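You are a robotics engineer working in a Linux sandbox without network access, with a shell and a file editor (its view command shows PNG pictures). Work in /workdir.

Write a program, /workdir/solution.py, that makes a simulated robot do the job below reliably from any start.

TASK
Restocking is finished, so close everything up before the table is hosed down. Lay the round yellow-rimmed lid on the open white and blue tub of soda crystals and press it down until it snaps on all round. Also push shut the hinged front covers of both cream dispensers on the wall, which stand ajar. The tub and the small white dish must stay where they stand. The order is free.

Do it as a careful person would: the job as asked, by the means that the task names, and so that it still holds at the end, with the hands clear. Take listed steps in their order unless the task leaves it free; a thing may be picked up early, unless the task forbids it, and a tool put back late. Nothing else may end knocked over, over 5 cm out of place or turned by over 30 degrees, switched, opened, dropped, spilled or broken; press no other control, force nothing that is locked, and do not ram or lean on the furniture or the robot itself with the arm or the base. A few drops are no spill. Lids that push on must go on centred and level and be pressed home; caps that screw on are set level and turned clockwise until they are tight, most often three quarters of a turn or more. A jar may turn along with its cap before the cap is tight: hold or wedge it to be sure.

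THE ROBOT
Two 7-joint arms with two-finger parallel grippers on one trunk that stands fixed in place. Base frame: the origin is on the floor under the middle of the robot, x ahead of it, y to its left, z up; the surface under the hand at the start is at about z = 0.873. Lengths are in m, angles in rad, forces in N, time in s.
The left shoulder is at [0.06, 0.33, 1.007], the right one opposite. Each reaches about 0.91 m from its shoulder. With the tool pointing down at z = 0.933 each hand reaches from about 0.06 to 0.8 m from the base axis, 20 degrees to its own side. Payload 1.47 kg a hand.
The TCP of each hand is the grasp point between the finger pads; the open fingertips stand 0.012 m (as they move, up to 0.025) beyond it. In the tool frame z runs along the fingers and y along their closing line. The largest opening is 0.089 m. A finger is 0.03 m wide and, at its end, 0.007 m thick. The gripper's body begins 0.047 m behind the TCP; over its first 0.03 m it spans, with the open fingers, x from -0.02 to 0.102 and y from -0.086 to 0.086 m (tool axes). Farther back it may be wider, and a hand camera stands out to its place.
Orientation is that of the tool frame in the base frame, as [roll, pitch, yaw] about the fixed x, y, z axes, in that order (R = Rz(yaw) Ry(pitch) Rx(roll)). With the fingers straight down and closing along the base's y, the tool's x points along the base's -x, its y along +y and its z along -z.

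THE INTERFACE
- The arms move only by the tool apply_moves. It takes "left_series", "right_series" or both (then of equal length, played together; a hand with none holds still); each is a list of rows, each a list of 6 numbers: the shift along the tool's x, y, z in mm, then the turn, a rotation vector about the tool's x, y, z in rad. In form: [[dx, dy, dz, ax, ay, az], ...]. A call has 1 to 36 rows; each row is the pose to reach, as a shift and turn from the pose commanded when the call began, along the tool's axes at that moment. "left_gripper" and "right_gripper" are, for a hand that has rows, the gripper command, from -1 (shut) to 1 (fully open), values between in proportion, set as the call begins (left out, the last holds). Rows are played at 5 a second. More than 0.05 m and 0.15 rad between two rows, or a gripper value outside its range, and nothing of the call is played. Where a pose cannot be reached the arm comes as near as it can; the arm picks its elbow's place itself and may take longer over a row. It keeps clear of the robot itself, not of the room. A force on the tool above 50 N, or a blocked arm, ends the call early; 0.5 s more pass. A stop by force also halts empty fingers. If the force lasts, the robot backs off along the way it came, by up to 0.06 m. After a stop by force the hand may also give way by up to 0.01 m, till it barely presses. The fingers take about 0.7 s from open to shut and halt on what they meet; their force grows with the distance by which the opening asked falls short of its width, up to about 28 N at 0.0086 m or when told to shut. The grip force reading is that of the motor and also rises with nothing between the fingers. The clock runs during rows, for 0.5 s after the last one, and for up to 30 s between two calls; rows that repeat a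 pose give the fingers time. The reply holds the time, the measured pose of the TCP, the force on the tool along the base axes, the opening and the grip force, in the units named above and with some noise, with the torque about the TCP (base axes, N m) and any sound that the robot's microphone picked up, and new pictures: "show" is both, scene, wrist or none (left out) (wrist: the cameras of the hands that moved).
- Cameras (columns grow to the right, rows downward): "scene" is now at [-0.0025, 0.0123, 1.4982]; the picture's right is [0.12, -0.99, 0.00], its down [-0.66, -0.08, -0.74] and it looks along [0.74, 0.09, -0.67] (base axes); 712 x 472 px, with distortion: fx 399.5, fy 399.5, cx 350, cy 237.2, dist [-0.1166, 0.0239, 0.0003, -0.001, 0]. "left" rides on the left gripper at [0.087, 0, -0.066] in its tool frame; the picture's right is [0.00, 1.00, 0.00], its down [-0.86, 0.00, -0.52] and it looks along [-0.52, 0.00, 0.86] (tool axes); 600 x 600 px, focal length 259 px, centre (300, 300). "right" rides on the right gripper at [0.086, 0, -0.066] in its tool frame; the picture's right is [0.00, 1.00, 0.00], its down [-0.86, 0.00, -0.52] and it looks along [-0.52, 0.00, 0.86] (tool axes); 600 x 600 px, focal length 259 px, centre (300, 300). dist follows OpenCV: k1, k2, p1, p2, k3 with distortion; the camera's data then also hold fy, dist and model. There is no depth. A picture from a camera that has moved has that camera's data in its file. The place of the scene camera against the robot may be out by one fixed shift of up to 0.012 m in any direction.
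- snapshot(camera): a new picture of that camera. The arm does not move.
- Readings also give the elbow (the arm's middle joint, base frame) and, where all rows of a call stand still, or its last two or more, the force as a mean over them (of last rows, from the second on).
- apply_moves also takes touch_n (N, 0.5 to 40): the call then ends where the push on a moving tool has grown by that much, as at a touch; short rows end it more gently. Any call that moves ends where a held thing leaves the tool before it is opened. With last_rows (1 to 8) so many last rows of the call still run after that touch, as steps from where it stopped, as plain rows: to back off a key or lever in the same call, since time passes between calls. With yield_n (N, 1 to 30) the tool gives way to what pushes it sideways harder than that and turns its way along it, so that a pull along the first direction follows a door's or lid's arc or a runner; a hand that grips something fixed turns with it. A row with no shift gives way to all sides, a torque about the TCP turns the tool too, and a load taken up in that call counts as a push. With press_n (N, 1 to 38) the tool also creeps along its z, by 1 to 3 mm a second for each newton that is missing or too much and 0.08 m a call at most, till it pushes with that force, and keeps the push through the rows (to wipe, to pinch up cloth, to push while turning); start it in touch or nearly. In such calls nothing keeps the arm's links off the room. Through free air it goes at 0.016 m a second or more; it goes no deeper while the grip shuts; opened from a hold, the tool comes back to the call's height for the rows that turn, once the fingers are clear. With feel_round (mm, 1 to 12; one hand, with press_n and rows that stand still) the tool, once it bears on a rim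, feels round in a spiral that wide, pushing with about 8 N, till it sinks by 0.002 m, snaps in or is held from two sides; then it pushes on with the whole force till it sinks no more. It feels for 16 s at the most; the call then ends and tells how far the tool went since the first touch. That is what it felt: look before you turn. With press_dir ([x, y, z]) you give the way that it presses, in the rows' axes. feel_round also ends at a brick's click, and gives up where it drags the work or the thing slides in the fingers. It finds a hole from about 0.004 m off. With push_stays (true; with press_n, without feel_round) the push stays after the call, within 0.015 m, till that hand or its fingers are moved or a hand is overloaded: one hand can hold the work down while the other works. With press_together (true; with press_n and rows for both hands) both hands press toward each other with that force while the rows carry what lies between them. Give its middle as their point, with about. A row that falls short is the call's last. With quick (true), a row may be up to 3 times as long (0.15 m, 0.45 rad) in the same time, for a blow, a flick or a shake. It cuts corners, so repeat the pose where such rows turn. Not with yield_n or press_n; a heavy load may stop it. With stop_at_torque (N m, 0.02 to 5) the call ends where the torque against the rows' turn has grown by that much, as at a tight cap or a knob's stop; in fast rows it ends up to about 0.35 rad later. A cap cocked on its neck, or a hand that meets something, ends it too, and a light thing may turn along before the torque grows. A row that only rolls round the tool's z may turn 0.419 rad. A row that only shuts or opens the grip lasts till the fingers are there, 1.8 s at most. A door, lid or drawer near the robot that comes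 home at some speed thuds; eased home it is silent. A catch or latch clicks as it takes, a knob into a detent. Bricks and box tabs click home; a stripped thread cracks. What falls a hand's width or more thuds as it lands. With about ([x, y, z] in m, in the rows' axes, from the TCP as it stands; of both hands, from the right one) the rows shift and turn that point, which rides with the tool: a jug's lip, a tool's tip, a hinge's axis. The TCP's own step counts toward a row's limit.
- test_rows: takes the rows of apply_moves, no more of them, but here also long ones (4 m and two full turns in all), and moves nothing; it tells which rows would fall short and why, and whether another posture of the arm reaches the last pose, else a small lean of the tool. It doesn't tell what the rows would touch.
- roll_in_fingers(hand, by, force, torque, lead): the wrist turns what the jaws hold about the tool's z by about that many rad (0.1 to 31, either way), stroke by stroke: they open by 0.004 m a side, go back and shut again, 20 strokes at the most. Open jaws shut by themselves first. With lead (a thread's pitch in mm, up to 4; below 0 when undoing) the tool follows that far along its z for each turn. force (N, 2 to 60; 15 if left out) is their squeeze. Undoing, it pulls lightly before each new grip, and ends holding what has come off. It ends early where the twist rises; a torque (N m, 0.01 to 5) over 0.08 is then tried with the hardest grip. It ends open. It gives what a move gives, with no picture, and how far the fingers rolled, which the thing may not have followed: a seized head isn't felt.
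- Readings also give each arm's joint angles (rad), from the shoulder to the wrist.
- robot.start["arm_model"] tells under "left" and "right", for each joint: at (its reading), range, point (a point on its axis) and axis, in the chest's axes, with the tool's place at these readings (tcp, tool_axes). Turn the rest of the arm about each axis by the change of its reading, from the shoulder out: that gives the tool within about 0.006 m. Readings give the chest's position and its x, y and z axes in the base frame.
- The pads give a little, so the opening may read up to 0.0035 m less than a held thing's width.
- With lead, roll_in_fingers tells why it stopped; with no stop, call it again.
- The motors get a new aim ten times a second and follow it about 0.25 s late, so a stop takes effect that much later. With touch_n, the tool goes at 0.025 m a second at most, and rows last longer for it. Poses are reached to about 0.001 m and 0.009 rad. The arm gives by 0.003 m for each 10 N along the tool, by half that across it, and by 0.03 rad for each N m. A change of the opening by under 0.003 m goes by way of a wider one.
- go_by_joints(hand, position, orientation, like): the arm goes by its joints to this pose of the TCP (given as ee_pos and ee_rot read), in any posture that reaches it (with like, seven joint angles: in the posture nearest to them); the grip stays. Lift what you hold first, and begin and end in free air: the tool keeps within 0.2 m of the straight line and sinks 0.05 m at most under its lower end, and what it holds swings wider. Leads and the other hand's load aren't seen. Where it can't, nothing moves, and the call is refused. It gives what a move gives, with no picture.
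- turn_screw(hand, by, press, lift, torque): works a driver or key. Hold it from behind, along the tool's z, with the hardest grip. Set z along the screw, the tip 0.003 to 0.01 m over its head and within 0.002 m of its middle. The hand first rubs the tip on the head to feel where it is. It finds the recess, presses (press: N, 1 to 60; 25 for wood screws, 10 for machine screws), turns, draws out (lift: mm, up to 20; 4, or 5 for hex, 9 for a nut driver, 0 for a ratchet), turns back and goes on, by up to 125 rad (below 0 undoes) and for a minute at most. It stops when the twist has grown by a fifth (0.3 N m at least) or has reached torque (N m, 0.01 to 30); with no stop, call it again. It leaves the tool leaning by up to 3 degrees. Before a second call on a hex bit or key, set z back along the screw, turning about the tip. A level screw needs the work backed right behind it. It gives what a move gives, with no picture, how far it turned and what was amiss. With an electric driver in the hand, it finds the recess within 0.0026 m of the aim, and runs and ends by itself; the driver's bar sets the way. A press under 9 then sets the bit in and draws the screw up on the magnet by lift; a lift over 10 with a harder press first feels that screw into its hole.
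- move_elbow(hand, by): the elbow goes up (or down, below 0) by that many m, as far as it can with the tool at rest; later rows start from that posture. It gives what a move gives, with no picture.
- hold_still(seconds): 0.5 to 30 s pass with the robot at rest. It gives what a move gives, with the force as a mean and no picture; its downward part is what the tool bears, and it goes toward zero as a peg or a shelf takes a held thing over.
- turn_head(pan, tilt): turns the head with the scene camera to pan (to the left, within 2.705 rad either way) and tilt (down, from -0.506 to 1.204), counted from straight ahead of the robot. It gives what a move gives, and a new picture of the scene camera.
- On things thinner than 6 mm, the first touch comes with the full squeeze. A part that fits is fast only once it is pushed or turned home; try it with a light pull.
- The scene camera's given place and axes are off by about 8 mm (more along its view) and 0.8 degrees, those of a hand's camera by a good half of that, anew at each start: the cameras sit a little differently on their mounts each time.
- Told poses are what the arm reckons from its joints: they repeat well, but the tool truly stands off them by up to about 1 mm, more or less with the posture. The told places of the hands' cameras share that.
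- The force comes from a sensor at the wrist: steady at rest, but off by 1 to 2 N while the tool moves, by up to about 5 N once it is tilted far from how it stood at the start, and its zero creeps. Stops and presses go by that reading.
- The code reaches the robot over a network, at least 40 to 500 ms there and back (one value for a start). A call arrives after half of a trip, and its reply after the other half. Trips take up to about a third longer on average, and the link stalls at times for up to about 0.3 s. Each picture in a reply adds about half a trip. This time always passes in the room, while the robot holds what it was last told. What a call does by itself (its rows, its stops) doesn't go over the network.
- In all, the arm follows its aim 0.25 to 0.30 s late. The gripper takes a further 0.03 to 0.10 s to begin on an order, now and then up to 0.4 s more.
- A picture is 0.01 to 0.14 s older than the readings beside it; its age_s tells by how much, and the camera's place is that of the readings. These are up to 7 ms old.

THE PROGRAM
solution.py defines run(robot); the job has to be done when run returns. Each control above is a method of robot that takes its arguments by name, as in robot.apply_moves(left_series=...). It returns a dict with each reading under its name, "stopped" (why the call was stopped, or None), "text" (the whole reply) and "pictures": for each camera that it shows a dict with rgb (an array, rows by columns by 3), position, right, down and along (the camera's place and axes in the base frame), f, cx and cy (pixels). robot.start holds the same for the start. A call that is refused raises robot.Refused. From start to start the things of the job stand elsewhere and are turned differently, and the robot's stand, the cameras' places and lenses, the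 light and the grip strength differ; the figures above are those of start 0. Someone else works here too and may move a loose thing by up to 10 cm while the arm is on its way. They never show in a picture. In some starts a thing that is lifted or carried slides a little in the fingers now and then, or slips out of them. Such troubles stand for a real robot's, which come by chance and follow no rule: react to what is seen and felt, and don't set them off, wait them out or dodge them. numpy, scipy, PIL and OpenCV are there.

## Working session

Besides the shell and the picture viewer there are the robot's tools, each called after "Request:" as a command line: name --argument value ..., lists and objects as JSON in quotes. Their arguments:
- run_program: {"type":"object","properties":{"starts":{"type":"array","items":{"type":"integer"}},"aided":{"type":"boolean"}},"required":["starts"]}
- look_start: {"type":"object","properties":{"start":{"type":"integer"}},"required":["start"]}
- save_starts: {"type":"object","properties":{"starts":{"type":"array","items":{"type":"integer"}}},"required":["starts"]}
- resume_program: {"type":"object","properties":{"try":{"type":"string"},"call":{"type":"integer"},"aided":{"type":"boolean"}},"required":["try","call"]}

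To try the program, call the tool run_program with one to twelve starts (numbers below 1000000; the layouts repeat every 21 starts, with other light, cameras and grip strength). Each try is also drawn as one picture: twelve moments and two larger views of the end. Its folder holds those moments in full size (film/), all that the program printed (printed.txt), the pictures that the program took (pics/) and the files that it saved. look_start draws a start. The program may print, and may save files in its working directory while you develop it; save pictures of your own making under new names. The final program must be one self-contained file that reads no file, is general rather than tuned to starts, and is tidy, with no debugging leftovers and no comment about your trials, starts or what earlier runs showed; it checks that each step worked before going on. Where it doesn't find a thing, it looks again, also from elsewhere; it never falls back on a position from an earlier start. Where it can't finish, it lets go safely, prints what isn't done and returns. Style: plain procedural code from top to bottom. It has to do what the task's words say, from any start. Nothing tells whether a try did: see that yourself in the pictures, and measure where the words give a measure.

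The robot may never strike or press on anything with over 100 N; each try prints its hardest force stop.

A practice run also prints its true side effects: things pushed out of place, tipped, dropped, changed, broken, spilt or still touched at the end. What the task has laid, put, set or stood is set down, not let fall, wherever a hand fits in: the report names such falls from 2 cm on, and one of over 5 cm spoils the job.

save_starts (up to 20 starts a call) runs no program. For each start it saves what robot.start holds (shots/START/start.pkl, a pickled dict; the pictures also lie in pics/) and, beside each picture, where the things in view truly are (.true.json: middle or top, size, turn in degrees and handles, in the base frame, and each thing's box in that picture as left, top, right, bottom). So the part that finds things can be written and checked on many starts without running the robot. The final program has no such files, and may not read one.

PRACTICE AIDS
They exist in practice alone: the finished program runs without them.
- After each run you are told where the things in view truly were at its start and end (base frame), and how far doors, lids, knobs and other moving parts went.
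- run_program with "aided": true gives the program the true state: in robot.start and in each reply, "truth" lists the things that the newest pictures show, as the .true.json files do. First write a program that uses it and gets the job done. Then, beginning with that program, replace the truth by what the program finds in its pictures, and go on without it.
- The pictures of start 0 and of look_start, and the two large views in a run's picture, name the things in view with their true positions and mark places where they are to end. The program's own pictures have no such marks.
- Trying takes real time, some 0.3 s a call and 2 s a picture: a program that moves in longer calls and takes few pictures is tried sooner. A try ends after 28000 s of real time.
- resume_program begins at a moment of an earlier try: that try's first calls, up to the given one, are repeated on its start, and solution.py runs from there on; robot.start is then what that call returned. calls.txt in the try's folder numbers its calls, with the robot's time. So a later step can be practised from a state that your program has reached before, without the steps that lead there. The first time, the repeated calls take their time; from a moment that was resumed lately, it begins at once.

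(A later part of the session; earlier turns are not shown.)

```bash
cd /workdir && cat dev/build.py && cat dev/p_const.py && cat dev/p_motion.py
```

```text
import sys,re
r=lambda n:open(f'/workdir/dev/p_{n}.py').read()
s=r('motion').replace('#CONST\n',r('const'))+r('vision')+r('find')+r('job')
if 'final' in sys.argv:
    s=''.join(l for l in s.splitlines(True) if not l.rstrip().endswith('# DEV'))
    s=re.sub(r'\n{4,}','\n\n\n',s)
for a in sys.argv[1:]:
    if a.endswith('.py'): s+=open(a).read()
open('/workdir/solution.py','w').write(s);compile(s,'s','exec');print(len(s.splitlines()),'lines')
LID_RADIUS, LID_HEIGHT, LID_CORNER = 0.0578, 0.0093, 0.0025
LID_RING, LID_FACE = (0.0423, 0.0482), 0.0028
TUB_RADIUS, TUB_HEIGHT, TUB_TAPER = 0.0548, 0.107, 0.056
TUB_STRIPES = ((-0.0113, -1), (-0.0143, 1), (-0.096, -1), (-0.102, 1))
COVER, WINDOW = (0.0, 0.088, -0.081, 0.0845), (0.031, 0.057, -0.0503, 0.0598)
BAND_HEIGHT, DISPENSER_PITCH = 0.024, 0.11
BAND_TO_HINGE = np.array([-0.01, 0.04, -0.024])
import numpy as np
import cv2
from scipy.spatial.transform import Rotation
from scipy.optimize import least_squares
from scipy.ndimage import map_coordinates

UP = np.array([0.0, 0.0, 1.0])
HANDS = ("left", "right")
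SIDE, OTHER = {"left": 1, "right": -1}, {"left": "right", "right": "left"}
TABLE_Z = 0.873
MAX_OPENING, FINGER_WIDTH, TIP = 0.0889, 0.03, 0.024
#CONST
state = {}
np.set_printoptions(precision=4, suppress=True, linewidth=250)  # DEV


def unit(v):
    return np.asarray(v, float) / np.linalg.norm(v)


def heading(degrees):
    return np.array([np.cos(np.radians(degrees)), np.sin(np.radians(degrees)), 0.0])


def frame(z, x):
    z = unit(z)
    x = unit(x - z * np.dot(x, z))
    return np.column_stack([x, np.cross(z, x), z])


def aim(azimuth, dip, roll=0.0):
    """Tool axes for fingers that point along the azimuth and dip below level; at roll 0 the camera is on top."""
    ahead, dip = heading(azimuth), np.radians(dip)
    axes = frame(ahead * np.cos(dip) - UP * np.sin(dip), ahead * np.sin(dip) + UP * np.cos(dip))
    return axes @ Rotation.from_euler("z", roll, degrees=True).as_matrix()


def tool_pose(hand):
    reading = state["reading"]
    return np.array(reading[hand + "_ee_pos"]), Rotation.from_euler("xyz", reading[hand + "_ee_rot"]).as_matrix()


def joints(hand):
    return np.array([state["reading"][hand + "_joint angles"]], float)


def forward(hand, q):
    """Tool place and axes, and the joints' points and axes, for a batch of postures."""
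    model = state["arms"][hand]
    turn, shift = np.tile(np.eye(3), (len(q), 1, 1)), np.tile(state["chest"], (len(q), 1))
    points, axes = np.zeros((len(q), 7, 3)), np.zeros((len(q), 7, 3))
    for i in range(7):
        point, axis = np.array(model["point"][i]), unit(model["axis"][i])
        points[:, i], axes[:, i] = turn @ point + shift, turn @ axis
        cross = np.cross(np.eye(3), axis)
        angle = (q[:, i] - model["at"][i])[:, None, None]
        turn = turn @ (np.eye(3) + np.sin(angle) * cross + (1 - np.cos(angle)) * (cross @ cross))
        shift = points[:, i] - turn @ point
    return turn @ np.array(model["tcp"]) + shift, turn @ np.array(model["tool_axes"]).T, points, axes


def inverse(hand, q, pose, steps):
    """Least-motion steps toward the pose; gives the postures and how far each still is from it."""
    low, high = np.array(state["arms"][hand]["range"]).T
    for step in range(steps + 1):
        place, tool, points, axes = forward(hand, q)
        twist = Rotation.from_matrix(pose[1] @ tool.transpose(0, 2, 1)).as_rotvec()
        error = np.hstack([pose[0] - place, 0.3 * twist])
        if step == steps:
            return q, np.linalg.norm(error, axis=1)
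        jacobian = np.concatenate([np.cross(axes, place[:, None] - points), 0.3 * axes], axis=2)
        gram = jacobian.transpose(0, 2, 1) @ jacobian + 1e-4 * np.eye(6)
        change = (jacobian @ np.linalg.solve(gram, error[:, :, None]))[:, :, 0]
        q = np.clip(q + change / np.maximum(1, 2 * np.abs(change).max(axis=1, keepdims=True)), low, high)


def spheres(hand, q):
    """Balls that cover the arm; the last three cover the hand."""
    place, tool, points, axes = forward(hand, q)
    elbow, wrist, across = points[:, 3], points[:, 4], axes[:, 5]
    along = axes[:, 4] * np.sign(np.sum(axes[:, 4] * (wrist - elbow), axis=1, keepdims=True))
    balls = [(elbow, 0.08), (wrist - 0.34 * along, 0.06), (wrist - 0.26 * along, 0.05), (wrist - 0.17 * along, 0.05)]
    balls += [(wrist - back * along + side * across, 0.045) for back in (0, 0.09) for side in (-0.05, 0.05)]
    in_tool = [([0, 0, -0.24], 0.05), ([0, 0, -0.17], 0.045),
               ([0, 0, -0.08], 0.065), ([0.087, 0, -0.066], 0.025), ([0, 0, 0], 0.03)]
    balls += [(place + tool @ np.array(centre, float), radius) for centre, radius in in_tool]
    return np.stack([centre for centre, _ in balls], axis=1), np.array([radius for _, radius in balls])


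def clearance(hand, q, near=()):
    """Least gap from the arm to the room and the other arm; the hand itself may come to the things named in near."""
    centres, radii = spheres(hand, q)
    gaps = []
    for name, (low, high) in state["boxes"].items():
        beyond = np.maximum(low - centres, centres - high)
        distance = np.linalg.norm(np.maximum(beyond, 0), axis=2) + np.minimum(beyond.max(axis=2), 0)
        gaps.append((distance - radii)[:, :-3 if name in near else None].min(axis=1))
    other_centres, other_radii = spheres(OTHER[hand], joints(OTHER[hand]))
    apart = np.linalg.norm(centres[:, :, None] - other_centres[0], axis=3) - radii[:, None] - other_radii
    return np.min(gaps + [apart.min(axis=(1, 2))], axis=0)


def between(start, end, step, turn):
    """Poses along the straight line from start to end, the end included."""
    twist = Rotation.from_matrix(start[1].T @ end[1]).as_rotvec()
    count = int(max(1, np.ceil(np.linalg.norm(end[0] - start[0]) / step), np.ceil(np.linalg.norm(twist) / turn)))
    return [(start[0] + (end[0] - start[0]) * k / count, start[1] @ Rotation.from_rotvec(twist * k / count).as_matrix())
            for k in range(1, count + 1)]


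def rehearse(hand, q, poses):
    """Follows straight lines through the poses from each posture; gives the end postures and a rating, good if above 0."""
    low, high = np.array(state["arms"][hand]["range"]).T
    rating = np.full(len(q), 1.0)
    for start, end in zip(poses, poses[1:]):
        for pose in between(start, end, 0.02, 0.07):
            before = q
            q, miss = inverse(hand, q, pose, 3)
            room = (clearance(hand, q, start[2:] + end[2:]) - 0.02) / 0.06
            travel = (np.minimum(q - low, high - q).min(axis=1) - 0.1) / 0.4
            smooth = (0.45 - np.abs(q - before).max(axis=1)) / 0.25
            rating = np.min([rating, room, travel, smooth, np.where(miss < 0.001, 1, -1)], axis=0)
    return q, rating


def postures(hand, poses):
    """Postures for the first pose from which the rest can be followed, with their ratings, best first."""
    seeds = np.random.default_rng(0).uniform([-1, -0.8, -1, 0.8, -2.8, 0.2, -2.8], [1.8, 1, 1, 2.6, 2.8, 2, 2.8], (60, 7))
    q, miss = inverse(hand, np.vstack([joints(hand), seeds]), poses[0], 25)
    q = q[(miss < 0.001) & (np.abs(q[:, 2]) < 1.7)]
    if len(q) == 0:
        return []
    _, rating = rehearse(hand, q, [poses[0]] + poses)
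    liking = rating + 2 * forward(hand, q)[2][:, 3, 2] - 0.04 * np.abs(q - joints(hand)).sum(axis=1)
    return [(q[i], rating[i]) for i in np.argsort(-liking) if rating[i] > 0]


def call(robot, name, **arguments):
    """Makes one call and keeps its readings; a call that is refused counts as stopped."""
    try:
        reply = getattr(robot, name)(**arguments)
    except robot.Refused as refusal:
        reply = {"stopped": f"refused: {refusal}", "text": ""}
        out(reply["stopped"])  # DEV
    state["reading"] = {**state["reading"], **reply}
    state["snapped"] |= any("heard" in words and "snap" in words for words in reply["text"].split("\n"))
    log(name, arguments)  # DEV
    return state["reading"]


def slide(robot, hand, poses, step=0.025, turn=0.09, opening=None, rest=1, **options):
    """Moves the tool along straight lines through the poses; ends early if a call is stopped."""
    path = []
    for end in poses:
        path += between(path[-1] if path else tool_pose(hand), end, step, turn)
    path += [path[-1]] * rest
    if opening is not None:
        options[hand + "_gripper"] = float(np.clip(2 * opening / MAX_OPENING - 1, -1, 1))
    for first in range(0, len(path), 36):
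        place, tool = tool_pose(hand)
        rows = [[*(1000 * tool.T @ (p - place)), *Rotation.from_matrix(tool.T @ axes).as_rotvec()]
                for p, axes in path[first:first + 36]]
        reading = call(robot, "apply_moves", **{hand + "_series": np.array(rows).tolist()}, **options)
        if reading["stopped"]:
            break
    return reading


def shift_both(robot, shifts, **options):
    """Shifts the two tools slowly and in step, each by its own vector; tells whether they got there."""
    count = int(max(4, np.ceil(np.linalg.norm(shifts, axis=1).max() / 0.004)))
    for first in range(0, count, 36):
        shares = np.arange(1, min(36, count - first) + 1)[:, None] / count
        series = {hand + "_series": (shares * np.r_[1000 * tool_pose(hand)[1].T @ shift, 0, 0, 0]).tolist()
                  for hand, shift in zip(HANDS, shifts)}
        if call(robot, "apply_moves", **series, **options)["stopped"]:
            return False
    return True


def swing(robot, hand, q, pose):
    """Goes by the joints to the posture if the way there is clear, and lets the arm settle."""
    now = joints(hand)
    gaps = clearance(hand, now + np.linspace(0, 1, 30)[:, None] * (q - now))
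    if gaps.min() < min(0.04, gaps[0] - 0.002, gaps[-1] - 0.002):
        return False
    if call(robot, "go_by_joints", hand=hand, position=pose[0].tolist(), like=q.tolist(),
            orientation=Rotation.from_matrix(pose[1]).as_euler("xyz").tolist())["stopped"]:
        return False
    call(robot, "hold_still", seconds=0.8)
    return np.linalg.norm(tool_pose(hand)[0] - pose[0]) < 0.01


def rest_pose(hand):
    side = SIDE[hand]
    return np.array([0.27, 0.42 * side, 1.22]), aim(20 * side, 90, 90 * side)


def reach(robot, hand, poses, detour=True):
    """Brings the tool to the first pose, in a posture from which the others can be followed."""
    q, way = rehearse(hand, joints(hand), [tool_pose(hand), poses[0]])
    straight = min(way[0], rehearse(hand, q, poses)[1][0])
    options = [] if straight > 0.8 else postures(hand, poses)
    for q, rating in options[:12]:
        if (straight <= 0 or rating > straight + 0.3) and swing(robot, hand, q, poses[0]):
            return True
    if straight > 0:
        return not slide(robot, hand, poses[:1])["stopped"]
    if options and detour:
        return reach(robot, hand, [rest_pose(hand)], False) and reach(robot, hand, poses, False)
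    return False


def log(name, arguments):  # DEV
    r = state["reading"]  # DEV
    if name == "snapshot": return out("  . pic", arguments["camera"])  # DEV
    if name == "hold_still": arguments = {"hand": state.get("lasthand", "right")}  # DEV
    state["lasthand"] = arguments.get("hand", "right")  # DEV
    h = arguments.get("hand") or ("left" if "left_series" in arguments else "right")  # DEV
    if h + "_ee_pos" not in r: return  # DEV
    extra = [l[:130] for l in r["text"].split("\n") if not l.startswith(("clock", "left_", "right_", "chest", "head", "left joints", "right joints", "hardest", "stops so"))]  # DEV
    out("  .", r["clock"], name[:5], h[0], r[h + "_ee_pos"], np.round(r[h + "_joint angles"], 2).tolist(), "F", r[h + "_contact_force"], "w", r[h + "_grip_width"], *extra)  # DEV
    if "left_series" in arguments and "right_series" in arguments: out("  .    and r", r["right_ee_pos"], np.round(r["right_joint angles"], 2).tolist(), "F", r["right_contact_force"])  # DEV
def out(*a):  # DEV
    with open("log.txt", "a") as f: print(*a, file=f)  # DEV
```

```bash
cd /workdir && cat dev/p_job.py
```

```text
def map_room():
    """Boxes that the arms keep out of: what has been found, and the parts of the room that the job gives no view of."""
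    lid, tub, bands, table = state["lid"], state["tub"], state["bands"], state["table"]
    boxes = {"table": ([0.15, -2, 0], [2, 2, table]), "trunk": ([-0.3, -0.09, 0], [0.05, 0.09, 1.7])}
    things = [np.array([0.27, 0, 0])]
    for name, place in (("lid", lid), ("tub", tub)):
        if place is not None:
            boxes[name] = (place[:3] - [0.058, 0.058, 0.2], place[:3] + [0.058, 0.058, 0.005])
            things.append(place[:3])
    wall, left, _ = np.max(things, axis=0) + 0.25
    if bands:
        low, high = np.min(list(bands.values()), axis=0), np.max(list(bands.values()), axis=0)
        boxes["dispensers"] = (low - [0.08, 0.05, 0.12], high + [1, 0.05, 0.2])
        wall, left = high[0] + 0.08, high[1] + 0.29
    boxes.update(wall=([wall, -2, 0], [2, 2, 3]), beside=([0.48, left, 0], [2, 2, 3]))
    state["boxes"] = {name: np.array(box, float) for name, box in boxes.items()}


def note(**found):
    state.update(found)
    map_room()


def look(robot, camera):
    picture = call(robot, "snapshot", camera=camera)["pictures"][camera]
    return make_view(picture, state["mounts"].get(camera, np.zeros(6)))


def set_grip(robot, hand, opening):
    """Sets the opening with the tool at rest; gives the width that the fingers came to."""
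    return slide(robot, hand, [tool_pose(hand)], opening=opening, rest=4)[hand + "_grip_width"]


def park(robot, hands=HANDS):
    for hand in hands:
        place, axes = tool_pose(hand)
        if np.linalg.norm(place - rest_pose(hand)[0]) > 0.03 and not reach(robot, hand, [rest_pose(hand)]):
            slide(robot, hand, [(place - 0.05 * axes[:, 2] + 0.05 * UP, axes)], touch_n=15)
            reach(robot, hand, [rest_pose(hand)])


def search(robot, spot, on_wall=False):
    """Looks round with the head, then with each hand from two places, until the thing is spotted; None if it never is."""
    park(robot)
    for pan in (robot.start["head pan, tilt"][0], 0.55, -0.55, 0.0):
        call(robot, "turn_head", pan=pan, tilt=0.35 if on_wall else 0.8)
        found = spot(make_view(state["reading"]["pictures"]["scene"]))
        if found is not None:
            return found
    for hand in HANDS:
        for y in (0.4 * SIDE[hand], 0.05 * SIDE[hand]):
            if found is None and reach(robot, hand, [(np.array([0.4, y, 1.22]), aim(0, -15 if on_wall else 70))]):
                found = spot(look(robot, hand))
        park(robot)
    return found


def viewpoint(target, axes, distance=0.15):
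    """The tool pose with these axes from which the hand's camera sees the target clear of the fingers."""
    return target[:3] - axes @ [0.04, 0, distance], axes


def calibrate(robot, hand):
    """Finds how the hand's camera sits on its mount, from sightings of the lid with the hand turned different ways."""
    side, lid, rows, sums = SIDE[hand], state["lid"], [], []
    park(robot, [OTHER[hand]])
    for turns, distance in (((-90, 90, 0), 0.19), ((0, 90, 0), 0.12), ((-60, 45, -70), 0.13), ((0, 50, 0), 0.15)):
        if not reach(robot, hand, [viewpoint(lid, aim(side * turns[0], turns[1], side * turns[2]), distance)]):
            continue
        view = look(robot, hand)
        lid = spot_lid(view, lid)
        if lid is None or (rows and np.linalg.norm(lid[:3] - sums[-1]) > 0.03):
            return False
        note(lid=lid)
        place, axes = view["told"]
        rows.append(np.hstack([np.eye(3), -axes, -np.cross(axes.T, lid[:3] - place).T]))
        sums.append(lid[:3])
    if len(rows) < 3:
        return False
    rows, sums = np.vstack(rows), np.concatenate(sums)
    prior = np.diag([0, 0, 0, 0.1, 0.1, 0.1, 0.1, 0.1, 0.1])
    values = np.linalg.lstsq(np.vstack([rows, prior]), np.r_[sums, np.zeros(9)], rcond=None)[0]
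    out("CAL", hand, values[:3], values[3:] * 1000, "res", (rows @ values - sums) * 1000)  # DEV
    if np.abs(rows @ values - sums).max() > 0.003:
        return False
    state["mounts"][hand] = values[3:]
    note(lid=np.r_[values[:3], lid[3:]])
    return True


def pinch_poses(lid, azimuth, roll):
    """Above, before and at the lid's near edge with one finger over it and one under, then lifting it level."""
    toward, tilt = heading(azimuth), Rotation.align_vectors([normal_of(lid)], [UP])[0].as_matrix()
    lean = np.degrees(np.arcsin(-(tilt @ toward)[2]))
    dip = max(22 - lean, 0)
    axes = tilt @ aim(azimuth, dip, roll)
    edge = lid[:3] - tilt @ (0.059 * toward + 0.0045 * UP)
    place = edge + (0.010 - TIP) * axes[:, 2] + 0.0075 * tilt @ aim(azimuth, dip)[:, 0]
    near = ("table", "lid")
    return [(place - 0.04 * toward + 0.12 * UP, axes, "lid"), (place - 0.03 * tilt @ toward, axes, *near), (place, axes, *near),
            (place + 0.03 * UP, aim(azimuth, 10 + max(lean, 0), roll), *near), (place + 0.11 * UP, aim(azimuth, 5, roll), *near)]


def lay_poses(tub, azimuth, roll, held=None):
    """Over the tub, down with the lid's far skirt beyond the rim, back till that hooks, fingers out, and away.

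    held is the lid's middle and normal in the tool's frame."""
    toward, axes = heading(azimuth), aim(azimuth, 10, roll)
    wanted = aim(azimuth, 10)[:, 0]
    middle, normal = held or (np.array([0, 0, 0.072]), axes.T @ wanted)
    axes = Rotation.align_vectors([wanted], [axes @ normal])[0].as_matrix() @ axes
    place = tub + 0.0097 * UP - axes @ middle
    ways = ((0.006, 0.035), (0.006, 0), (0.0, 0), (0.0, 0.002), (-0.03, 0.002), (-0.08, 0.1))
    return [(place + ahead * toward + up * UP, axes, "tub", "lid") for ahead, up in ways]


def plan_carry(robot):
    """The hand, its azimuths at the lid and at the tub, and its roll, by which the whole carry goes best; or None."""
    lid, tub, best = state["lid"], state["tub"], (0, None)
    for hand in ("right", "left"):
        side = SIDE[hand]
        park(robot, [OTHER[hand]])
        for pick, lay in ((90, 90), (90, 75), (105, 105), (75, 75), (105, 90), (90, 60), (75, 60), (60, 60), (120, 105)):
            plan = (hand, -side * pick, -side * lay, -side * 90)
            options = postures(hand, pinch_poses(lid, plan[1], plan[3]) + lay_poses(tub, *plan[2:]))
            if options and options[0][1] > best[0]:
                best = (options[0][1], plan)
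            if best[0] > 0.4:
                break
        if best[0] > 0.1:
            break
    out("PLAN", best)  # DEV
    return best[1]


def holds_lid(hand):
    return 0.005 < state["reading"][hand + "_grip_width"] < 0.017


def pick_lid(robot, hand, azimuth, lay_azimuth, roll):
    """Pinches the lid's edge where it overhangs and lifts it; tells whether the fingers hold it."""
    poses = pinch_poses(state["lid"], azimuth, roll)
    if not reach(robot, hand, poses + lay_poses(state["tub"], lay_azimuth, roll)):
        return False
    set_grip(robot, hand, 0.022)
    for stage, leeway in ((0, 0.03), (1, 0.008)):
        slide(robot, hand, [poses[stage]], step=0.015)
        lid = spot_lid(look(robot, hand), state["lid"])
        if lid is None or np.linalg.norm(lid[:3] - state["lid"][:3]) > leeway:
            slide(robot, hand, poses[:1], step=0.015)
            return False
        note(lid=lid)
        poses = pinch_poses(lid, azimuth, roll)
    if not slide(robot, hand, poses[1:3], step=0.005, touch_n=10)["stopped"]:
        set_grip(robot, hand, 0)
        if holds_lid(hand):
            slide(robot, hand, poses[3:4], step=0.005)
        if holds_lid(hand):
            slide(robot, hand, poses[4:], step=0.01)
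    if holds_lid(hand):
        return True
    withdraw(robot, hand, azimuth)
    return False


def withdraw(robot, hand, azimuth):
    """Opens a little, draws the fingers back off the lid's edge and rises."""
    set_grip(robot, hand, 0.02)
    place, axes = tool_pose(hand)
    back = place - 0.03 * heading(azimuth)
    slide(robot, hand, [(back, axes)], step=0.005)
    slide(robot, hand, [(np.r_[back[:2], max(back[2], state["table"] + 0.2)], axes)])


def sight_held(view, hand, guess):
    """The middle and the normal of the held lid in the tool's frame, from its edge-on outline; or None."""
    place, axes = tool_pose(hand)
    tries = []
    for lean in (0, -0.07, 0.07):
        turn = Rotation.from_rotvec([lean, 0, 0])
        pose = np.r_[place + axes @ turn.apply(guess[0]), Rotation.align_vectors([axes @ turn.apply(guess[1])], [UP])[0].as_rotvec()]
        tries.append(fit(view, lid_outline, pose, [0.005] * 3 + [0.03, 0.03, 0.001], (20, 12, 8, 4, 2, 2)))
    pose, share = max(tries, key=lambda found: found[1])
    out("HELD", pose[:3], round(tilt_of(pose), 1), axes.T @ (pose[:3] - place), axes.T @ normal_of(pose), [round(float(q), 2) for _, q in tries])  # DEV
    return (axes.T @ (pose[:3] - place), axes.T @ normal_of(pose)) if share > 0.4 else None


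def lay_lid(robot, hand, azimuth, roll):
    """Carries the lid over the tub, hooks its far skirt over the rim and lets it down; tells whether it got there."""
    held = (np.array([0, 0, 0.072]), aim(0, 0, roll).T @ UP)
    for _ in range(6):
        poses = lay_poses(state["tub"], azimuth, roll, held)
        slide(robot, hand, poses[:1], step=0.012)
        if not holds_lid(hand):
            return False
        view = look(robot, hand)
        tub, held = spot_tub(view, state["tub"]), sight_held(view, hand, held) or held
        if tub is None:
            tub = spot_tub(look(robot, "scene"))
            note(tub=state["tub"] if tub is None else np.r_[tub[:2], state["tub"][2]])
            continue
        note(tub=tub, table=tub[2] - TUB_HEIGHT)
        poses = lay_poses(tub, azimuth, roll, held)
        if np.linalg.norm(poses[0][0] - tool_pose(hand)[0]) > 0.005:
            continue
        slide(robot, hand, poses[:2], step=0.004, touch_n=7)
        if holds_lid(hand) and tool_pose(hand)[0][2] < poses[1][0][2] + 0.004:
            slide(robot, hand, poses[2:3], step=0.002)
            slide(robot, hand, poses[3:4], opening=0.015, rest=3)
            slide(robot, hand, poses[4:5], step=0.003)
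            slide(robot, hand, poses[5:])
            note(lid=level(tub))
            return True
    return False


def put_back(robot, hand, azimuth, roll):
    """Lays a lid that could not be brought onto the tub back where it was picked up."""
    poses = pinch_poses(state["lid"], azimuth, roll)
    slide(robot, hand, [poses[4]], step=0.012)
    slide(robot, hand, [poses[3], poses[2]], step=0.005, touch_n=7)
    withdraw(robot, hand, azimuth)


def squeeze_poses(hand, azimuth, route):
    """For each place of the lid on the route, the pose with the lower finger's end a little short of its skirt."""
    axes = aim(azimuth, 60, -90 * SIDE[hand])
    offset = 0.015 * aim(azimuth, 60)[:, 0] - TIP * axes[:, 2] - (LID_RADIUS + 0.008) * heading(azimuth)
    return [(place + offset, axes, "lid", "table") for place in route]


def plan_squeeze(route):
    """The right hand's azimuth for a squeeze across the lid that misses the dish, with both hands' poses and postures."""
    for azimuth in sorted(range(0, 180, 10), key=lambda azimuth: abs(azimuth - 90)):
        fingers = route[1] + np.outer([-0.16, -0.11, -0.065, 0.065, 0.11, 0.16], heading(azimuth))
        if abs(normal_of(state["lid"]) @ heading(azimuth)) > 0.05 or np.linalg.norm(fingers - route[-1], axis=1).min() < 0.078:
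            continue
        poses = {hand: squeeze_poses(hand, azimuth + 180 * (hand == "left"), route) for hand in HANDS}
        options = {hand: postures(hand, poses[hand]) for hand in HANDS}
        out("SQUEEZE", azimuth, [[round(float(r), 2) for _, r in o[:3]] for o in options.values()])  # DEV
        if all(options.values()):
            return azimuth, poses, options
    return None


def restore_lid(robot, perch):
    """Squeezes a fallen lid between both hands and sets it back on the dish, where its edge can be pinched."""
    lid, height = state["lid"][:3], state["table"] + TUB_HEIGHT + 0.025
    route = np.array([np.r_[lid[:2], height], lid, np.r_[lid[:2], height], np.r_[perch[:2], height], perch + 0.002 * UP])
    park(robot)
    plan = plan_squeeze(route)
    if plan is None:
        return
    azimuth, poses, options = plan
    for hand in HANDS:
        set_grip(robot, hand, 0.03)
        if not any(swing(robot, hand, q, poses[hand][0]) for q, _ in options[hand]):
            return
    seen = spot_lid(look(robot, next(iter(state["mounts"]))), state["lid"])
    if seen is None or np.linalg.norm(seen[:3] - lid) > 0.005:
        return
    inward = np.outer([-1, 1], heading(azimuth))
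    if not any(slide(robot, hand, poses[hand][1:2], step=0.005, touch_n=8)["stopped"] for hand in HANDS):
        shift_both(robot, 0.008 * inward)
        for shift in [0 * UP, *np.diff(route[1:], axis=0)]:
            (left, _), (right, axes) = tool_pose("left"), tool_pose("right")
            middle = axes.T @ ((left + right) / 2 - right + (lid - poses["right"][1][0]) * UP)
            if (np.linalg.norm(left - right) < 1.5 * LID_RADIUS
                    or not shift_both(robot, [shift, shift], press_together=True, press_n=12, about=middle.tolist())):
                break
    shift_both(robot, -0.015 * inward)
    shift_both(robot, [0.1 * UP, 0.1 * UP])


def carry_lid(robot):
    """Brings the lid from where it lies onto the tub; tells whether it lies there now."""
    from_afar = state["lid"][:3]
    if not any(calibrate(robot, hand) for hand in (HANDS if from_afar[1] > 0.25 else HANDS[::-1])):
        return False
    head_error = from_afar - state["lid"][:3]
    if np.linalg.norm(head_error) > 0.05:
        return False
    note(tub=state["tub"] - head_error)
    if state["lid"][2] < state["table"] + 0.033 or tilt_of(state["lid"]) > 10:
        restore_lid(robot, state["perch"] - head_error)
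        return False
    state["perch"] = from_afar
    plan = plan_carry(robot)
    if plan is None:
        return False
    hand, pick, lay, roll = plan
    park(robot, [OTHER[hand]])
    if not ((hand in state["mounts"] or calibrate(robot, hand)) and pick_lid(robot, hand, pick, lay, roll)):
        return False
    if lay_lid(robot, hand, lay, roll):
        return True
    if holds_lid(hand):
        put_back(robot, hand, pick, roll)
    return False


def inspect(robot, hand):
    """Measures the lid on the tub, and the tub under it, from aslant; tells whether both were seen."""
    side = SIDE[hand]
    for turns in ((-75, 35, -90), (-45, 40, -60), (0, 45, 0)):
        if not reach(robot, hand, [viewpoint(state["lid"][:3] - 0.02 * UP, aim(side * turns[0], turns[1], side * turns[2]), 0.17)]):
            continue
        view = look(robot, hand)
        lid = spot_lid(view, state["lid"])
        if lid is None or abs(lid[2] - state["tub"][2]) > 0.025:
            continue
        tub, share = max((fit_tub(view, np.r_[guess[:2], state["tub"][2]], lidded=True) for guess in (state["tub"], lid)),
                         key=lambda found: found[1])
        out("INSPECT", (lid[:3] - tub) * 1000, round(tilt_of(lid), 1), tub, round(share, 2))  # DEV
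        if share > 0.45:
            note(lid=lid, tub=tub)
            return True
    return False


def seated():
    offset = state["lid"][:3] - state["tub"]
    return tilt_of(state["lid"]) < 1.8 and np.hypot(*offset[:2]) < 0.003 and offset[2] < 0.0035


def nudge_lid(robot, hand):
    """Pushes the edge where the lid overhangs toward the tub's middle, with the side of the shut, upright fingers."""
    lid, tub = state["lid"], state["tub"]
    outward = unit((lid[:3] - tub + 0.03 * normal_of(lid)) * [1, 1, 0])
    height = lid[2] - LID_RADIUS * (normal_of(lid) @ outward) - 0.003 + TIP
    start, end = (np.r_[middle[:2], height] + (LID_RADIUS + FINGER_WIDTH / 2 + gap) * outward
                  for middle, gap in ((lid, 0.008), (tub, 0)))
    for sign in sorted((1, -1), key=lambda sign: -sign * outward @ tool_pose(hand)[1][:, 0]):
        poses = [(place, frame(-UP, sign * outward), "lid", "tub") for place in (start + 0.06 * UP, start, end)]
        if reach(robot, hand, poses):
            set_grip(robot, hand, 0)
            if not slide(robot, hand, poses[1:2], step=0.005, touch_n=6)["stopped"]:
                slide(robot, hand, poses[2:], step=0.0015, touch_n=8)
            slide(robot, hand, [poses[1], poses[0]], step=0.01)
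            return


def press_lid(robot, hand, force):
    """Presses the lid's middle and four places round it with the shut fingers; tells whether it lay evenly deep."""
    top = state["lid"][:3] + (LID_HEIGHT / 2 + TIP + 0.005) * UP
    places = [top] + [top + 0.036 * heading(90 * k) for k in range(4)]
    ways = [aim(-SIDE[hand] * azimuth, 90) for azimuth in (0, 45, 90)]
    axes = next((axes for axes in ways if reach(robot, hand, [(p, axes, "lid", "tub") for p in [top + 0.06 * UP] + places])), None)
    if axes is None:
        return False
    set_grip(robot, hand, 0)
    lid = spot_lid(look(robot, hand), state["lid"])
    if lid is None or np.linalg.norm(lid[:3] - state["lid"][:3]) > 0.006:
        return False
    heights = []
    for place in places:
        slide(robot, hand, [(place, axes)], step=0.015, rest=0)
        if not slide(robot, hand, [(place - 0.012 * UP, axes)], step=0.001, touch_n=4)["stopped"]:
            break
        slide(robot, hand, [tool_pose(hand)], rest=9, press_n=force)
        heights.append(tool_pose(hand)[0][2])
        slide(robot, hand, [(tool_pose(hand)[0] + (0.012 + 0.0004 * force) * UP, axes)], step=0.005, rest=0)
    slide(robot, hand, [(tool_pose(hand)[0] + 0.05 * UP, axes)])
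    out("PRESS", force, np.array(heights), state["snapped"])  # DEV
    return len(heights) == len(places) and np.ptp(heights) < 0.0015


def seat_lid(robot, hand):
    """Nudges the lid that lies on the tub till its skirt has dropped over the rim all round; tells whether it has."""
    park(robot, [OTHER[hand]])
    if hand not in state["mounts"] and not calibrate(robot, hand):
        return False
    for _ in range(3):
        if not inspect(robot, hand):
            return False
        if seated():
            return True
        nudge_lid(robot, hand)
    return inspect(robot, hand) and seated()


def close_tub(robot):
    """Finds the lid anew in each round and takes it on from there; gives what is amiss, or None when it is on."""
    forces = [26, 36, 36]
    for _ in range(6):
        state["mounts"].clear()
        note(lid=search(robot, spot_lid))
        if state["lid"] is None:
            return "the lid was not found"
        state.setdefault("perch", state["lid"][:3])
        if state["tub"] is None or state["lid"][2] < state["tub"][2] - 0.03:
            note(tub=search(robot, spot_tub))
            if state["tub"] is None:
                return "the open tub was not found"
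            if not carry_lid(robot):
                continue
        hand = "left" if state["lid"][1] > 0.1 else "right"
        if not seat_lid(robot, hand):
            continue
        even = press_lid(robot, hand, forces.pop(0))
        if inspect(robot, hand) and seated() and even and state["snapped"]:
            return None
        if not forces:
            return "the lid lies on the tub, but is not heard and felt to have snapped on all round"
    return "the lid could not be seated on the tub"


def push_poses(hinge, angle, axes):
    """From before the cover's free side along its arc until a little past shut."""
    ways = [(angle, 0.05), (angle, 0.015)] + [(a, 0.004 + a / 5000) for a in np.arange(angle - 10, 4, -10)] + [(0, -0.008)]
    tips = [hinge + 0.07 * heading(-90 - a) + gap * heading(180 - a) for a, gap in ways]
    return [(tip - TIP * axes[:, 2], axes, "dispensers") for tip in tips]


def survey_cover(robot, hand, colour):
    """Looks at a dispenser from the front, from other spots if need be; gives its hinge and its angle, or None."""
    for offset in ((-0.17, 0.01, 0), (-0.17, 0.01, 0), (-0.15, -0.02, -0.01), (-0.2, 0.04, 0.01), (-0.22, -0.04, 0)):
        guess = state["bands"][colour]
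        if not any(reach(robot, hand, [(guess + BAND_TO_HINGE + offset, aim(-SIDE[hand] * azimuth, -15), "dispensers")]) for azimuth in (0, 20)):
            continue
        view = look(robot, hand)
        band = spot_band(view, colour, guess)
        if band is None:
            continue
        note(bands={name: place + band - guess for name, place in state["bands"].items()})
        found = spot_cover(view, band + BAND_TO_HINGE, (0.009, 0.024, 0.002)) if np.linalg.norm(band - guess) < 0.025 else None
        if found is not None:
            return found
    return None


def shut_cover(robot, colour):
    """Pushes a dispenser's cover shut with the fingertips; tells whether it is seen shut afterward."""
    hand = "left" if state["bands"][colour][1] > 0.03 else "right"
    park(robot, [OTHER[hand]])
    set_grip(robot, hand, 0)
    pushed = False
    for attempt in range(4):
        found = survey_cover(robot, hand, colour)
        if found is None:
            return False
        hinge, angle = found
        if pushed and angle < 3.5:
            return True
        toward = hinge - [0, 0.07 + 0.33 * SIDE[hand], 0]
        ways = [push_poses(hinge, max(angle, 0), aim(np.degrees(np.arctan2(toward[1], toward[0])), dip)) for dip in (2, -12, -24)]
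        poses = next((poses for poses in ways if attempt < 3 and reach(robot, hand, poses)), None)
        if poses is None:
            return False
        touched = slide(robot, hand, poses[1:], step=0.003, touch_n=10)["stopped"]
        place, axes = tool_pose(hand)
        pushed = bool(touched) and (place + TIP * axes[:, 2])[0] > hinge[0] - 0.012
        out("PUSH", bool(touched), (place + TIP * axes[:, 2] - hinge) * 1000)  # DEV
        slide(robot, hand, [(place - 0.1 * axes[:, 2], axes)], step=0.015)
    return False


def run(robot):
    state.clear()
    note(reading=robot.start, arms=robot.start["arm_model"], chest=np.array(robot.start["chest position"]),
         table=TABLE_Z, lid=None, tub=None, bands=None, mounts={}, snapped=False)
    note(bands=search(robot, spot_dispensers, on_wall=True))
    undone = [close_tub(robot)]
    if state["bands"] is None:
        undone.append("the dispensers were not found")
    else:
        for colour in ("green", "blue"):
            if not shut_cover(robot, colour):
                undone.append(f"the cover of the dispenser with the {colour} label is not seen shut")
    park(robot)
    undone = [words for words in undone if words]
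    print("Not done: " + "; ".join(undone) + "." if undone else "The lid is snapped on and both covers are shut.")
```

```bash
cd /workdir && cat dev/p_vision.py dev/p_find.py
```

```text
def make_view(picture, mount=np.zeros(6)):
    """A picture's colour channels and camera; mount is the camera's shift and turn off its told place."""
    rgb = cv2.GaussianBlur(picture["rgb"].astype(np.float32), (0, 0), 0.7)
    cast = np.median((rgb + 5) / (rgb.mean(axis=2, keepdims=True) + 5), axis=(0, 1))
    red, green, blue = np.moveaxis(rgb / cast, 2, 0)
    total = cv2.GaussianBlur(red + green + blue, (0, 0), 5) + 60
    channels = {"yellow": (np.minimum(red, green) - blue) / total, "blue": (blue - red) / total,
                "green": (green - np.maximum(red, blue)) / total, "ink": (0.4 * blue - red) / total,
                "light": 0.6 * (red + green + blue) / total}
    axes = np.column_stack([picture["right"], picture["down"], picture["along"]])
    return {"channels": channels, "told": (np.array(picture["position"]), axes), "mount": np.array(mount),
            "focal": np.array([picture["f"], picture.get("fy", picture["f"])]),
            "centre": np.array([picture["cx"], picture["cy"]]) - 0.5, "dist": np.array(picture.get("dist", np.zeros(5)))}


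def camera_pose(view):
    place, axes = view["told"]
    return place + axes @ view["mount"][:3], axes @ Rotation.from_rotvec(view["mount"][3:]).as_matrix()


def project(view, points):
    """Pixels of base-frame points; far off the picture for those beside or behind the camera."""
    place, axes = camera_pose(view)
    local = (points - place) @ axes
    depth = np.maximum(local[..., 2], 1e-4)
    x, y = np.clip(local[..., 0] / depth, -3, 3), np.clip(local[..., 1] / depth, -3, 3)
    k1, k2, p1, p2, k3 = view["dist"]
    r2 = np.minimum(x * x + y * y, 2.0)
    gain = 1 + r2 * (k1 + r2 * (k2 + r2 * k3))
    bent = [x * gain + 2 * p1 * x * y + p2 * (r2 + 2 * x * x), y * gain + p1 * (r2 + 2 * y * y) + 2 * p2 * x * y]
    return np.stack(bent, axis=-1) * view["focal"] + view["centre"]


def rays(view, pixels):
    flat = ((np.reshape(pixels, (-1, 1, 2)) - view["centre"]) / view["focal"]).astype(float)
    flat = cv2.undistortPoints(flat, np.eye(3), view["dist"])[:, 0]
    return np.column_stack([flat, np.ones(len(flat))]) @ camera_pose(view)[1].T


def sample(view, channel, pixels):
    return map_coordinates(view["channels"][channel], [pixels[..., 1], pixels[..., 0]], order=1, cval=np.nan)


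def placed(pose, points):
    """Points of a thing in the base frame; its pose is a place and a rotation vector."""
    return Rotation.from_rotvec(pose[3:6]).apply(points) + pose[:3]


def circle(radius, height, angles):
    """Points on a level circle, with the directions along it and away from its axis."""
    outward = np.column_stack([np.cos(angles), np.sin(angles), np.zeros(len(angles))])
    return radius * outward + height * UP, np.cross(UP, outward), outward


def flanks(eye, lower, upper, count):
    """The two side lines of a cone between two (radius, height) rings as the eye sees them, as edge samples."""
    slope = (upper[0] - lower[0]) / (upper[1] - lower[1])
    half = np.arccos(np.clip((lower[0] + slope * (eye[2] - lower[1])) / np.hypot(*eye[:2]), -1, 1))
    if not 0.3 < half < 2:
        return np.zeros((3, 0, 3))
    angles = np.repeat(np.arctan2(eye[1], eye[0]) + np.array([-half, half]), count)
    share = np.tile(np.linspace(0, 1, count), 2)[:, None]
    (bottom, _, outward), (top, _, _) = circle(*lower, angles), circle(*upper, angles)
    return bottom + share * (top - bottom), top - bottom, -outward


def lid_outline(eye):
    """Edge samples about the middle of the lid: points, direction along, side on which the channel is higher, channel, signed."""
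    angles, half = np.linspace(0, 2 * np.pi, 72, endpoint=False), LID_HEIGHT / 2
    edges = [(*flanks(eye, (LID_RADIUS, -0.003), (LID_RADIUS, 0.001), 5), "yellow", True)]
    points, along, outward = circle(LID_RADIUS, -half, angles)
    shown = (outward @ eye > LID_RADIUS) == (eye[2] > -half)
    edges.append((points[shown], along[shown], (UP - outward)[shown], "yellow", True))
    points, along, outward = circle(LID_RADIUS - LID_CORNER, half - LID_CORNER, angles)
    beside, over = outward @ eye - LID_RADIUS + LID_CORNER, eye[2] - half + LID_CORNER
    normal = (abs(over) * outward + np.abs(beside)[:, None] * UP) / np.hypot(beside, over)[:, None]
    shown = beside * over < 0
    edges.append(((points + LID_CORNER * normal)[shown], along[shown], -normal[shown], "yellow", True))
    if eye[2] > 0.3 * np.linalg.norm(eye):
        for radius, side in zip(LID_RING, (1, -1)):
            points, along, outward = circle(radius, LID_FACE, angles)
            edges.append((points, along, side * outward, "ink", True))
    return edges


def tub_radius(height):
    return TUB_RADIUS + TUB_TAPER * height


def tub_outline(eye, lidded=False):
    """Edge samples about the middle of the tub's rim."""
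    angles = np.linspace(0, 2 * np.pi, 90, endpoint=False)
    edges = [(*flanks(eye, (tub_radius(-0.085), -0.085), (tub_radius(-0.018), -0.018), 14), "light", False)]
    if not lidded:
        edges.append((*circle(TUB_RADIUS, 0, angles), "light", False))
    for height, side in TUB_STRIPES[2 * lidded:]:
        points, along, outward = circle(tub_radius(height), height, angles)
        sight = eye - points
        shown = np.sum((outward - TUB_TAPER * UP) * sight, axis=1) > 0.2 * np.linalg.norm(sight, axis=1)
        edges.append((points[shown], along[shown], np.tile(side * UP, (shown.sum(), 1)), "ink", True))
    return edges


def line(start, end, count, rising, channel, signed):
    points = np.linspace(start, end, count)
    return points, np.tile(points[-1] - points[0], (count, 1)), np.tile(rising, (count, 1)), channel, signed


def label_outline(colour):
    """Edge samples about the middle of a bottle's coloured band."""
    return [line([0, -0.004, side * BAND_HEIGHT / 2], [0, 0.004, side * BAND_HEIGHT / 2], 5, -side * UP, colour, True)
            for side in (1, -1)]


def cover_outline(eye=None):
    """Edge samples about the middle of a cover's hinge: level and upright edges of the cover and of its window."""
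    edges = []
    for near, far, low, high in (COVER, WINDOW):
        for z in (low, high):
            edges.append(line([0, -near - 0.003, z], [0, -far + 0.003, z], 12, UP, "light", False))
        for y in (near, far):
            edges.append(line([0, -y, low + 0.005], [0, -y, high - 0.005], 14, heading(90), "light", False))
    return edges


def find_edges(view, edges, pose, span):
    """Searches across each edge sample; gives points, normals and pixels of those found, and how many were due."""
    offsets = np.arange(-span - 0.5, span + 0.6, 0.5)
    found, in_view = [(np.zeros((0, 3)), np.zeros((0, 2)), np.zeros((0, 2)))], 0
    for points, along, rising, channel, signed in edges:
        if len(points) == 0:
            continue
        pixels = project(view, placed(pose, points))
        tangent = project(view, placed(pose, points + 1e-4 * along)) - pixels
        tangent /= np.linalg.norm(tangent, axis=1, keepdims=True) + 1e-12
        normal = tangent[:, ::-1] * [1, -1]
        normal *= np.sign(np.sum(normal * (project(view, placed(pose, points + 1e-4 * rising)) - pixels), axis=1))[:, None]
        across = pixels[:, None] + offsets[:, None] * normal[:, None]
        slope = np.mean([sample(view, channel, across + k * tangent[:, None] + 0.5 * normal[:, None])
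                         - sample(view, channel, across + k * tangent[:, None] - 0.5 * normal[:, None]) for k in (-1, 0, 1)], axis=0)
        visible = np.isfinite(slope).all(axis=1)
        slope = np.nan_to_num(slope if signed else np.abs(slope))
        middle = slope[:, 1:-1]
        peaks = (middle >= slope[:, :-2]) & (middle > slope[:, 2:]) & (middle > 0.008)
        best = np.argmax(peaks * middle / (1 + (offsets[1:-1] / span) ** 2), axis=1) + 1
        before, at, after = (slope[np.arange(len(best)), best + k] for k in (-1, 0, 1))
        shift = offsets[best] + 0.25 * (after - before) / np.maximum(2 * at - before - after, 1e-9)
        keep = visible & peaks.any(axis=1)
        found.append((points[keep], normal[keep], (pixels + shift[:, None] * normal)[keep]))
        in_view += visible.sum()
    return *(np.vstack(part) for part in zip(*found)), max(in_view, 0.7 * sum(len(edge[0]) for edge in edges))


def fit(view, outline, guess, spread, spans, tolerance=0.8):
    """Fits a thing's pose to its edges in ever narrower searches; gives the pose and the share of the edges matched."""
    def misses(pose):
        return np.sum(normals * (project(view, placed(pose, points)) - pixels), axis=1)

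    def residuals(pose):
        miss, soft = misses(pose), 0.2 * span + 0.2
        return np.r_[np.sign(miss) * soft * np.sqrt(np.log1p((miss / soft) ** 2)), (pose - guess) / spread]

    pose = guess
    for span in spans:
        eye = Rotation.from_rotvec(pose[3:]).inv().apply(camera_pose(view)[0] - pose[:3])
        points, normals, pixels, due = find_edges(view, outline(eye), pose, span)
        if len(points) < 4:
            return pose, 0.0
        pose = least_squares(residuals, pose, x_scale=spread, max_nfev=12).x
    return pose, np.sum(np.abs(misses(pose)) < tolerance) / due


def level(place):
    return np.r_[place, 0.0, 0.0, 0.0]


def normal_of(pose):
    return Rotation.from_rotvec(pose[3:]).apply(UP)


def tilt_of(pose):
    return np.degrees(np.arccos(np.clip(normal_of(pose)[2], -1, 1)))


def blobs(view, channel, threshold, least):
    """Outlines of the patches in which a channel is above the threshold."""
    mask = (view["channels"][channel] > threshold).astype(np.uint8)
    contours, _ = cv2.findContours(mask, cv2.RETR_EXTERNAL, cv2.CHAIN_APPROX_NONE)
    return [contour[:, 0] for contour in contours if len(contour) >= least]


def over_table(place):
    return 0.15 < place[0] < 0.9 and abs(place[1]) < 0.85 and -0.1 < place[2] - state["table"] < 0.25


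def fit_lid(view, guess, spans=(10, 6, 3, 2)):
    return fit(view, lid_outline, guess, [0.015, 0.015, 0.015, 0.15, 0.15, 0.001], spans)


def spot_lid(view, guess=None):
    """The lid's pose in one picture, or None: from the guess if that fits, else from blue and yellow patches."""
    tries = [] if guess is None else [fit_lid(view, guess)]
    for channel, threshold in (("blue", 0.05), ("yellow", 0.17), ("blue", 0.025), ("yellow", 0.13), ("yellow", 0.21)):
        if tries and max(share for _, share in tries) > 0.75:
            break
        for outline in blobs(view, channel, threshold, 60):
            directions = rays(view, cv2.convexHull(outline))
            directions /= np.linalg.norm(directions, axis=1, keepdims=True)
            half_angle = np.arccos((directions @ directions.T).min()) / 2
            middle = unit(rays(view, (outline.min(axis=0) + outline.max(axis=0)) / 2)[0])
            place = camera_pose(view)[0] + middle * (LID_RING[1] if channel == "blue" else LID_RADIUS) / np.sin(half_angle)
            if over_table(place):
                tries.append(fit_lid(view, level(place), (max(8, round(60 * half_angle)), 8, 5, 3, 2)))
    pose, share = max(tries, key=lambda found: found[1], default=(None, 0))
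    out("lid", pose, round(share, 2), len(tries))  # DEV
    return pose if share > 0.65 else None


def fit_tub(view, guess, lidded=False):
    millimetre = 0.001 * view["focal"][0] / np.linalg.norm(camera_pose(view)[0] - guess)
    spans = [max(2, round(width * millimetre)) for width in (10, 6, 4, 2, 1, 1)]
    spread = [0.015, 0.015, 0.002 if lidded else 0.015, 0.0001, 0.0001, 0.0001]
    pose, share = fit(view, lambda eye: tub_outline(eye, lidded), level(guess), spread, spans, max(0.8, 0.6 * millimetre))
    return pose[:3], share


def likely_tubs(view):
    """Up to six places over the table at which a tub's blue stripes would lie on blue, the likeliest first."""
    def blue(*heights):
        rings = [places[:, None] + tub_radius(z) * outward + z * UP for z in heights]
        return np.nan_to_num(sample(view, "blue", project(view, np.array(rings))))

    x, y = np.meshgrid(np.arange(0.2, 0.82, 0.004), np.arange(-0.8, 0.8, 0.004))
    places = np.column_stack([x.ravel(), y.ravel(), np.full(x.size, state["table"] + TUB_HEIGHT)])
    places = places[np.isfinite(sample(view, "blue", project(view, places)))]
    toward = camera_pose(view)[0] - places
    angles = np.arctan2(toward[:, 1], toward[:, 0])[:, None] + np.linspace(-1.1, 1.1, 9)
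    outward = np.stack([np.cos(angles), np.sin(angles), 0 * angles], axis=2)
    beside = np.maximum(blue(0)[0], blue(-0.021, -0.027).min(axis=0))
    stripe = blue(-0.0105, -0.013, -0.0155).max(axis=0) - np.maximum(beside, -0.01)
    foot = blue(-0.095, -0.101).max(axis=0)
    score = np.clip(stripe, -0.01, 0.04).sum(axis=1) + 0.5 * np.clip(foot, -0.02, 0.03).sum(axis=1)
    likely = []
    for _ in range(min(6, len(places))):
        likely.append(places[np.argmax(score)])
        score[np.linalg.norm(places - likely[-1], axis=1) < 0.012] = -1
    return likely


def spot_tub(view, guess=None):
    """The middle of the open tub's rim in one picture, or None: from the guess if that fits, else from its stripes."""
    tries = [] if guess is None else [fit_tub(view, guess)]
    if not tries or tries[0][1] < 0.62:
        tries += [fit_tub(view, place) for place in likely_tubs(view)]
    place, share = max(tries, key=lambda found: found[1], default=(None, 0))
    out("tub", place, round(share, 2), len(tries))  # DEV
    return place if share > 0.52 else None


def band_sights(view, colour):
    """For each patch of that colour in an upright picture, the sight lines to its top and bottom, scaled to 1 m ahead."""
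    sights = []
    for outline in blobs(view, colour, 0.04, 8):
        (left, top), (right, bottom) = outline.min(axis=0), outline.max(axis=0)
        lines = rays(view, [[(left + right) / 2, top - 0.1], [(left + right) / 2, bottom + 0.1]])
        if lines[:, 0].min() > 0.3:
            sights.append(lines / lines[:, :1])
    return sights


def spot_dispensers(view):
    """Rough places of the green and the blue label band, which hang side by side at one height, or None."""
    eye, pairs = camera_pose(view)[0], []
    for green in band_sights(view, "green"):
        for blue in band_sights(view, "blue"):
            ahead = DISPENSER_PITCH / max(abs(green[1, 1] - blue[1, 1]), 1e-6)
            heights = ahead * np.array([green[0, 2] - green[1, 2], blue[0, 2] - blue[1, 2]]) / BAND_HEIGHT
            step = ahead * abs(green[1, 2] - blue[1, 2])
            places = [eye + ahead * sights.mean(axis=0) for sights in (green, blue)]
            if (step < 0.012 and 0.5 < heights.min() and heights.max() < 2.2
                    and 0.6 < places[0][0] < 1.2 and 0.2 < places[0][2] - state["table"] < 0.6):
                pairs.append((step, dict(zip(("green", "blue"), places))))
    out("pairs", pairs)  # DEV
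    return min(pairs, key=lambda pair: pair[0])[1] if pairs else None


def spot_band(view, colour, guess):
    """The place of a label band from near by, as far off as its height tells, or None."""
    places = []
    for sights in band_sights(view, colour):
        place = camera_pose(view)[0] + sights.mean(axis=0) * BAND_HEIGHT / (sights[0, 2] - sights[1, 2])
        if np.linalg.norm(place - guess) < 0.3:
            pose, share = fit(view, lambda _: label_outline(colour), level(place), [0.1] * 3 + [0.0005] * 3, (4, 2))
            if share > 0.6 and np.linalg.norm(pose[:3] - guess) < 0.2 and abs(pose[2] - guess[2]) < 0.06:
                places.append(pose[:3])
    out("band", colour, places)  # DEV
    return min(places, key=lambda place: np.linalg.norm(place - guess), default=None)


def spot_cover(view, guess, leeway):
    """A cover's hinge and how many degrees it stands open, or None; the hinge lies within the leeway of the guess."""
    light = cv2.GaussianBlur(view["channels"]["light"], (0, 0), 0.8)
    view["channels"]["level edge"], view["channels"]["upright edge"] = np.minimum(np.abs(np.gradient(light)), 0.015)
    steps = [np.arange(-way, way + 1e-9, step) for way, step in zip(leeway, (0.003, 0.0015, 0.002))]
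    hinges = guess + np.stack(np.meshgrid(*steps), axis=-1).reshape(-1, 3)
    tries = []
    toward = camera_pose(view)[0] - guess
    for angle in np.arange(0, 65 + np.degrees(np.arctan2(toward[1], -toward[0])), 4):
        turn = np.array([0, 0, 0, 0, 0, -np.radians(angle)])
        score = sum(np.nan_to_num(sample(view, "upright edge" if along[0, 2] else "level edge",
                                         project(view, hinges[:, None] + placed(turn, points)))).sum(axis=1)
                    for points, along, *_ in cover_outline())
        tries.append((score.max(), level(hinges[np.argmax(score)]) + turn))
    fits = [fit(view, cover_outline, pose, [0.003] * 3 + [0.003, 0.003, 0.05], (3, 2, 2))
            for _, pose in sorted(tries, key=lambda found: -found[0])[:4]]
    pose, share = max(fits, key=lambda found: found[1])
    out("cover", pose[:3], round(-np.degrees(pose[5]), 1), round(share, 2), [(round(-np.degrees(p[5])), round(float(q), 2)) for p, q in fits])  # DEV
    return (pose[:3], -np.degrees(pose[5])) if share > 0.55 else None
```

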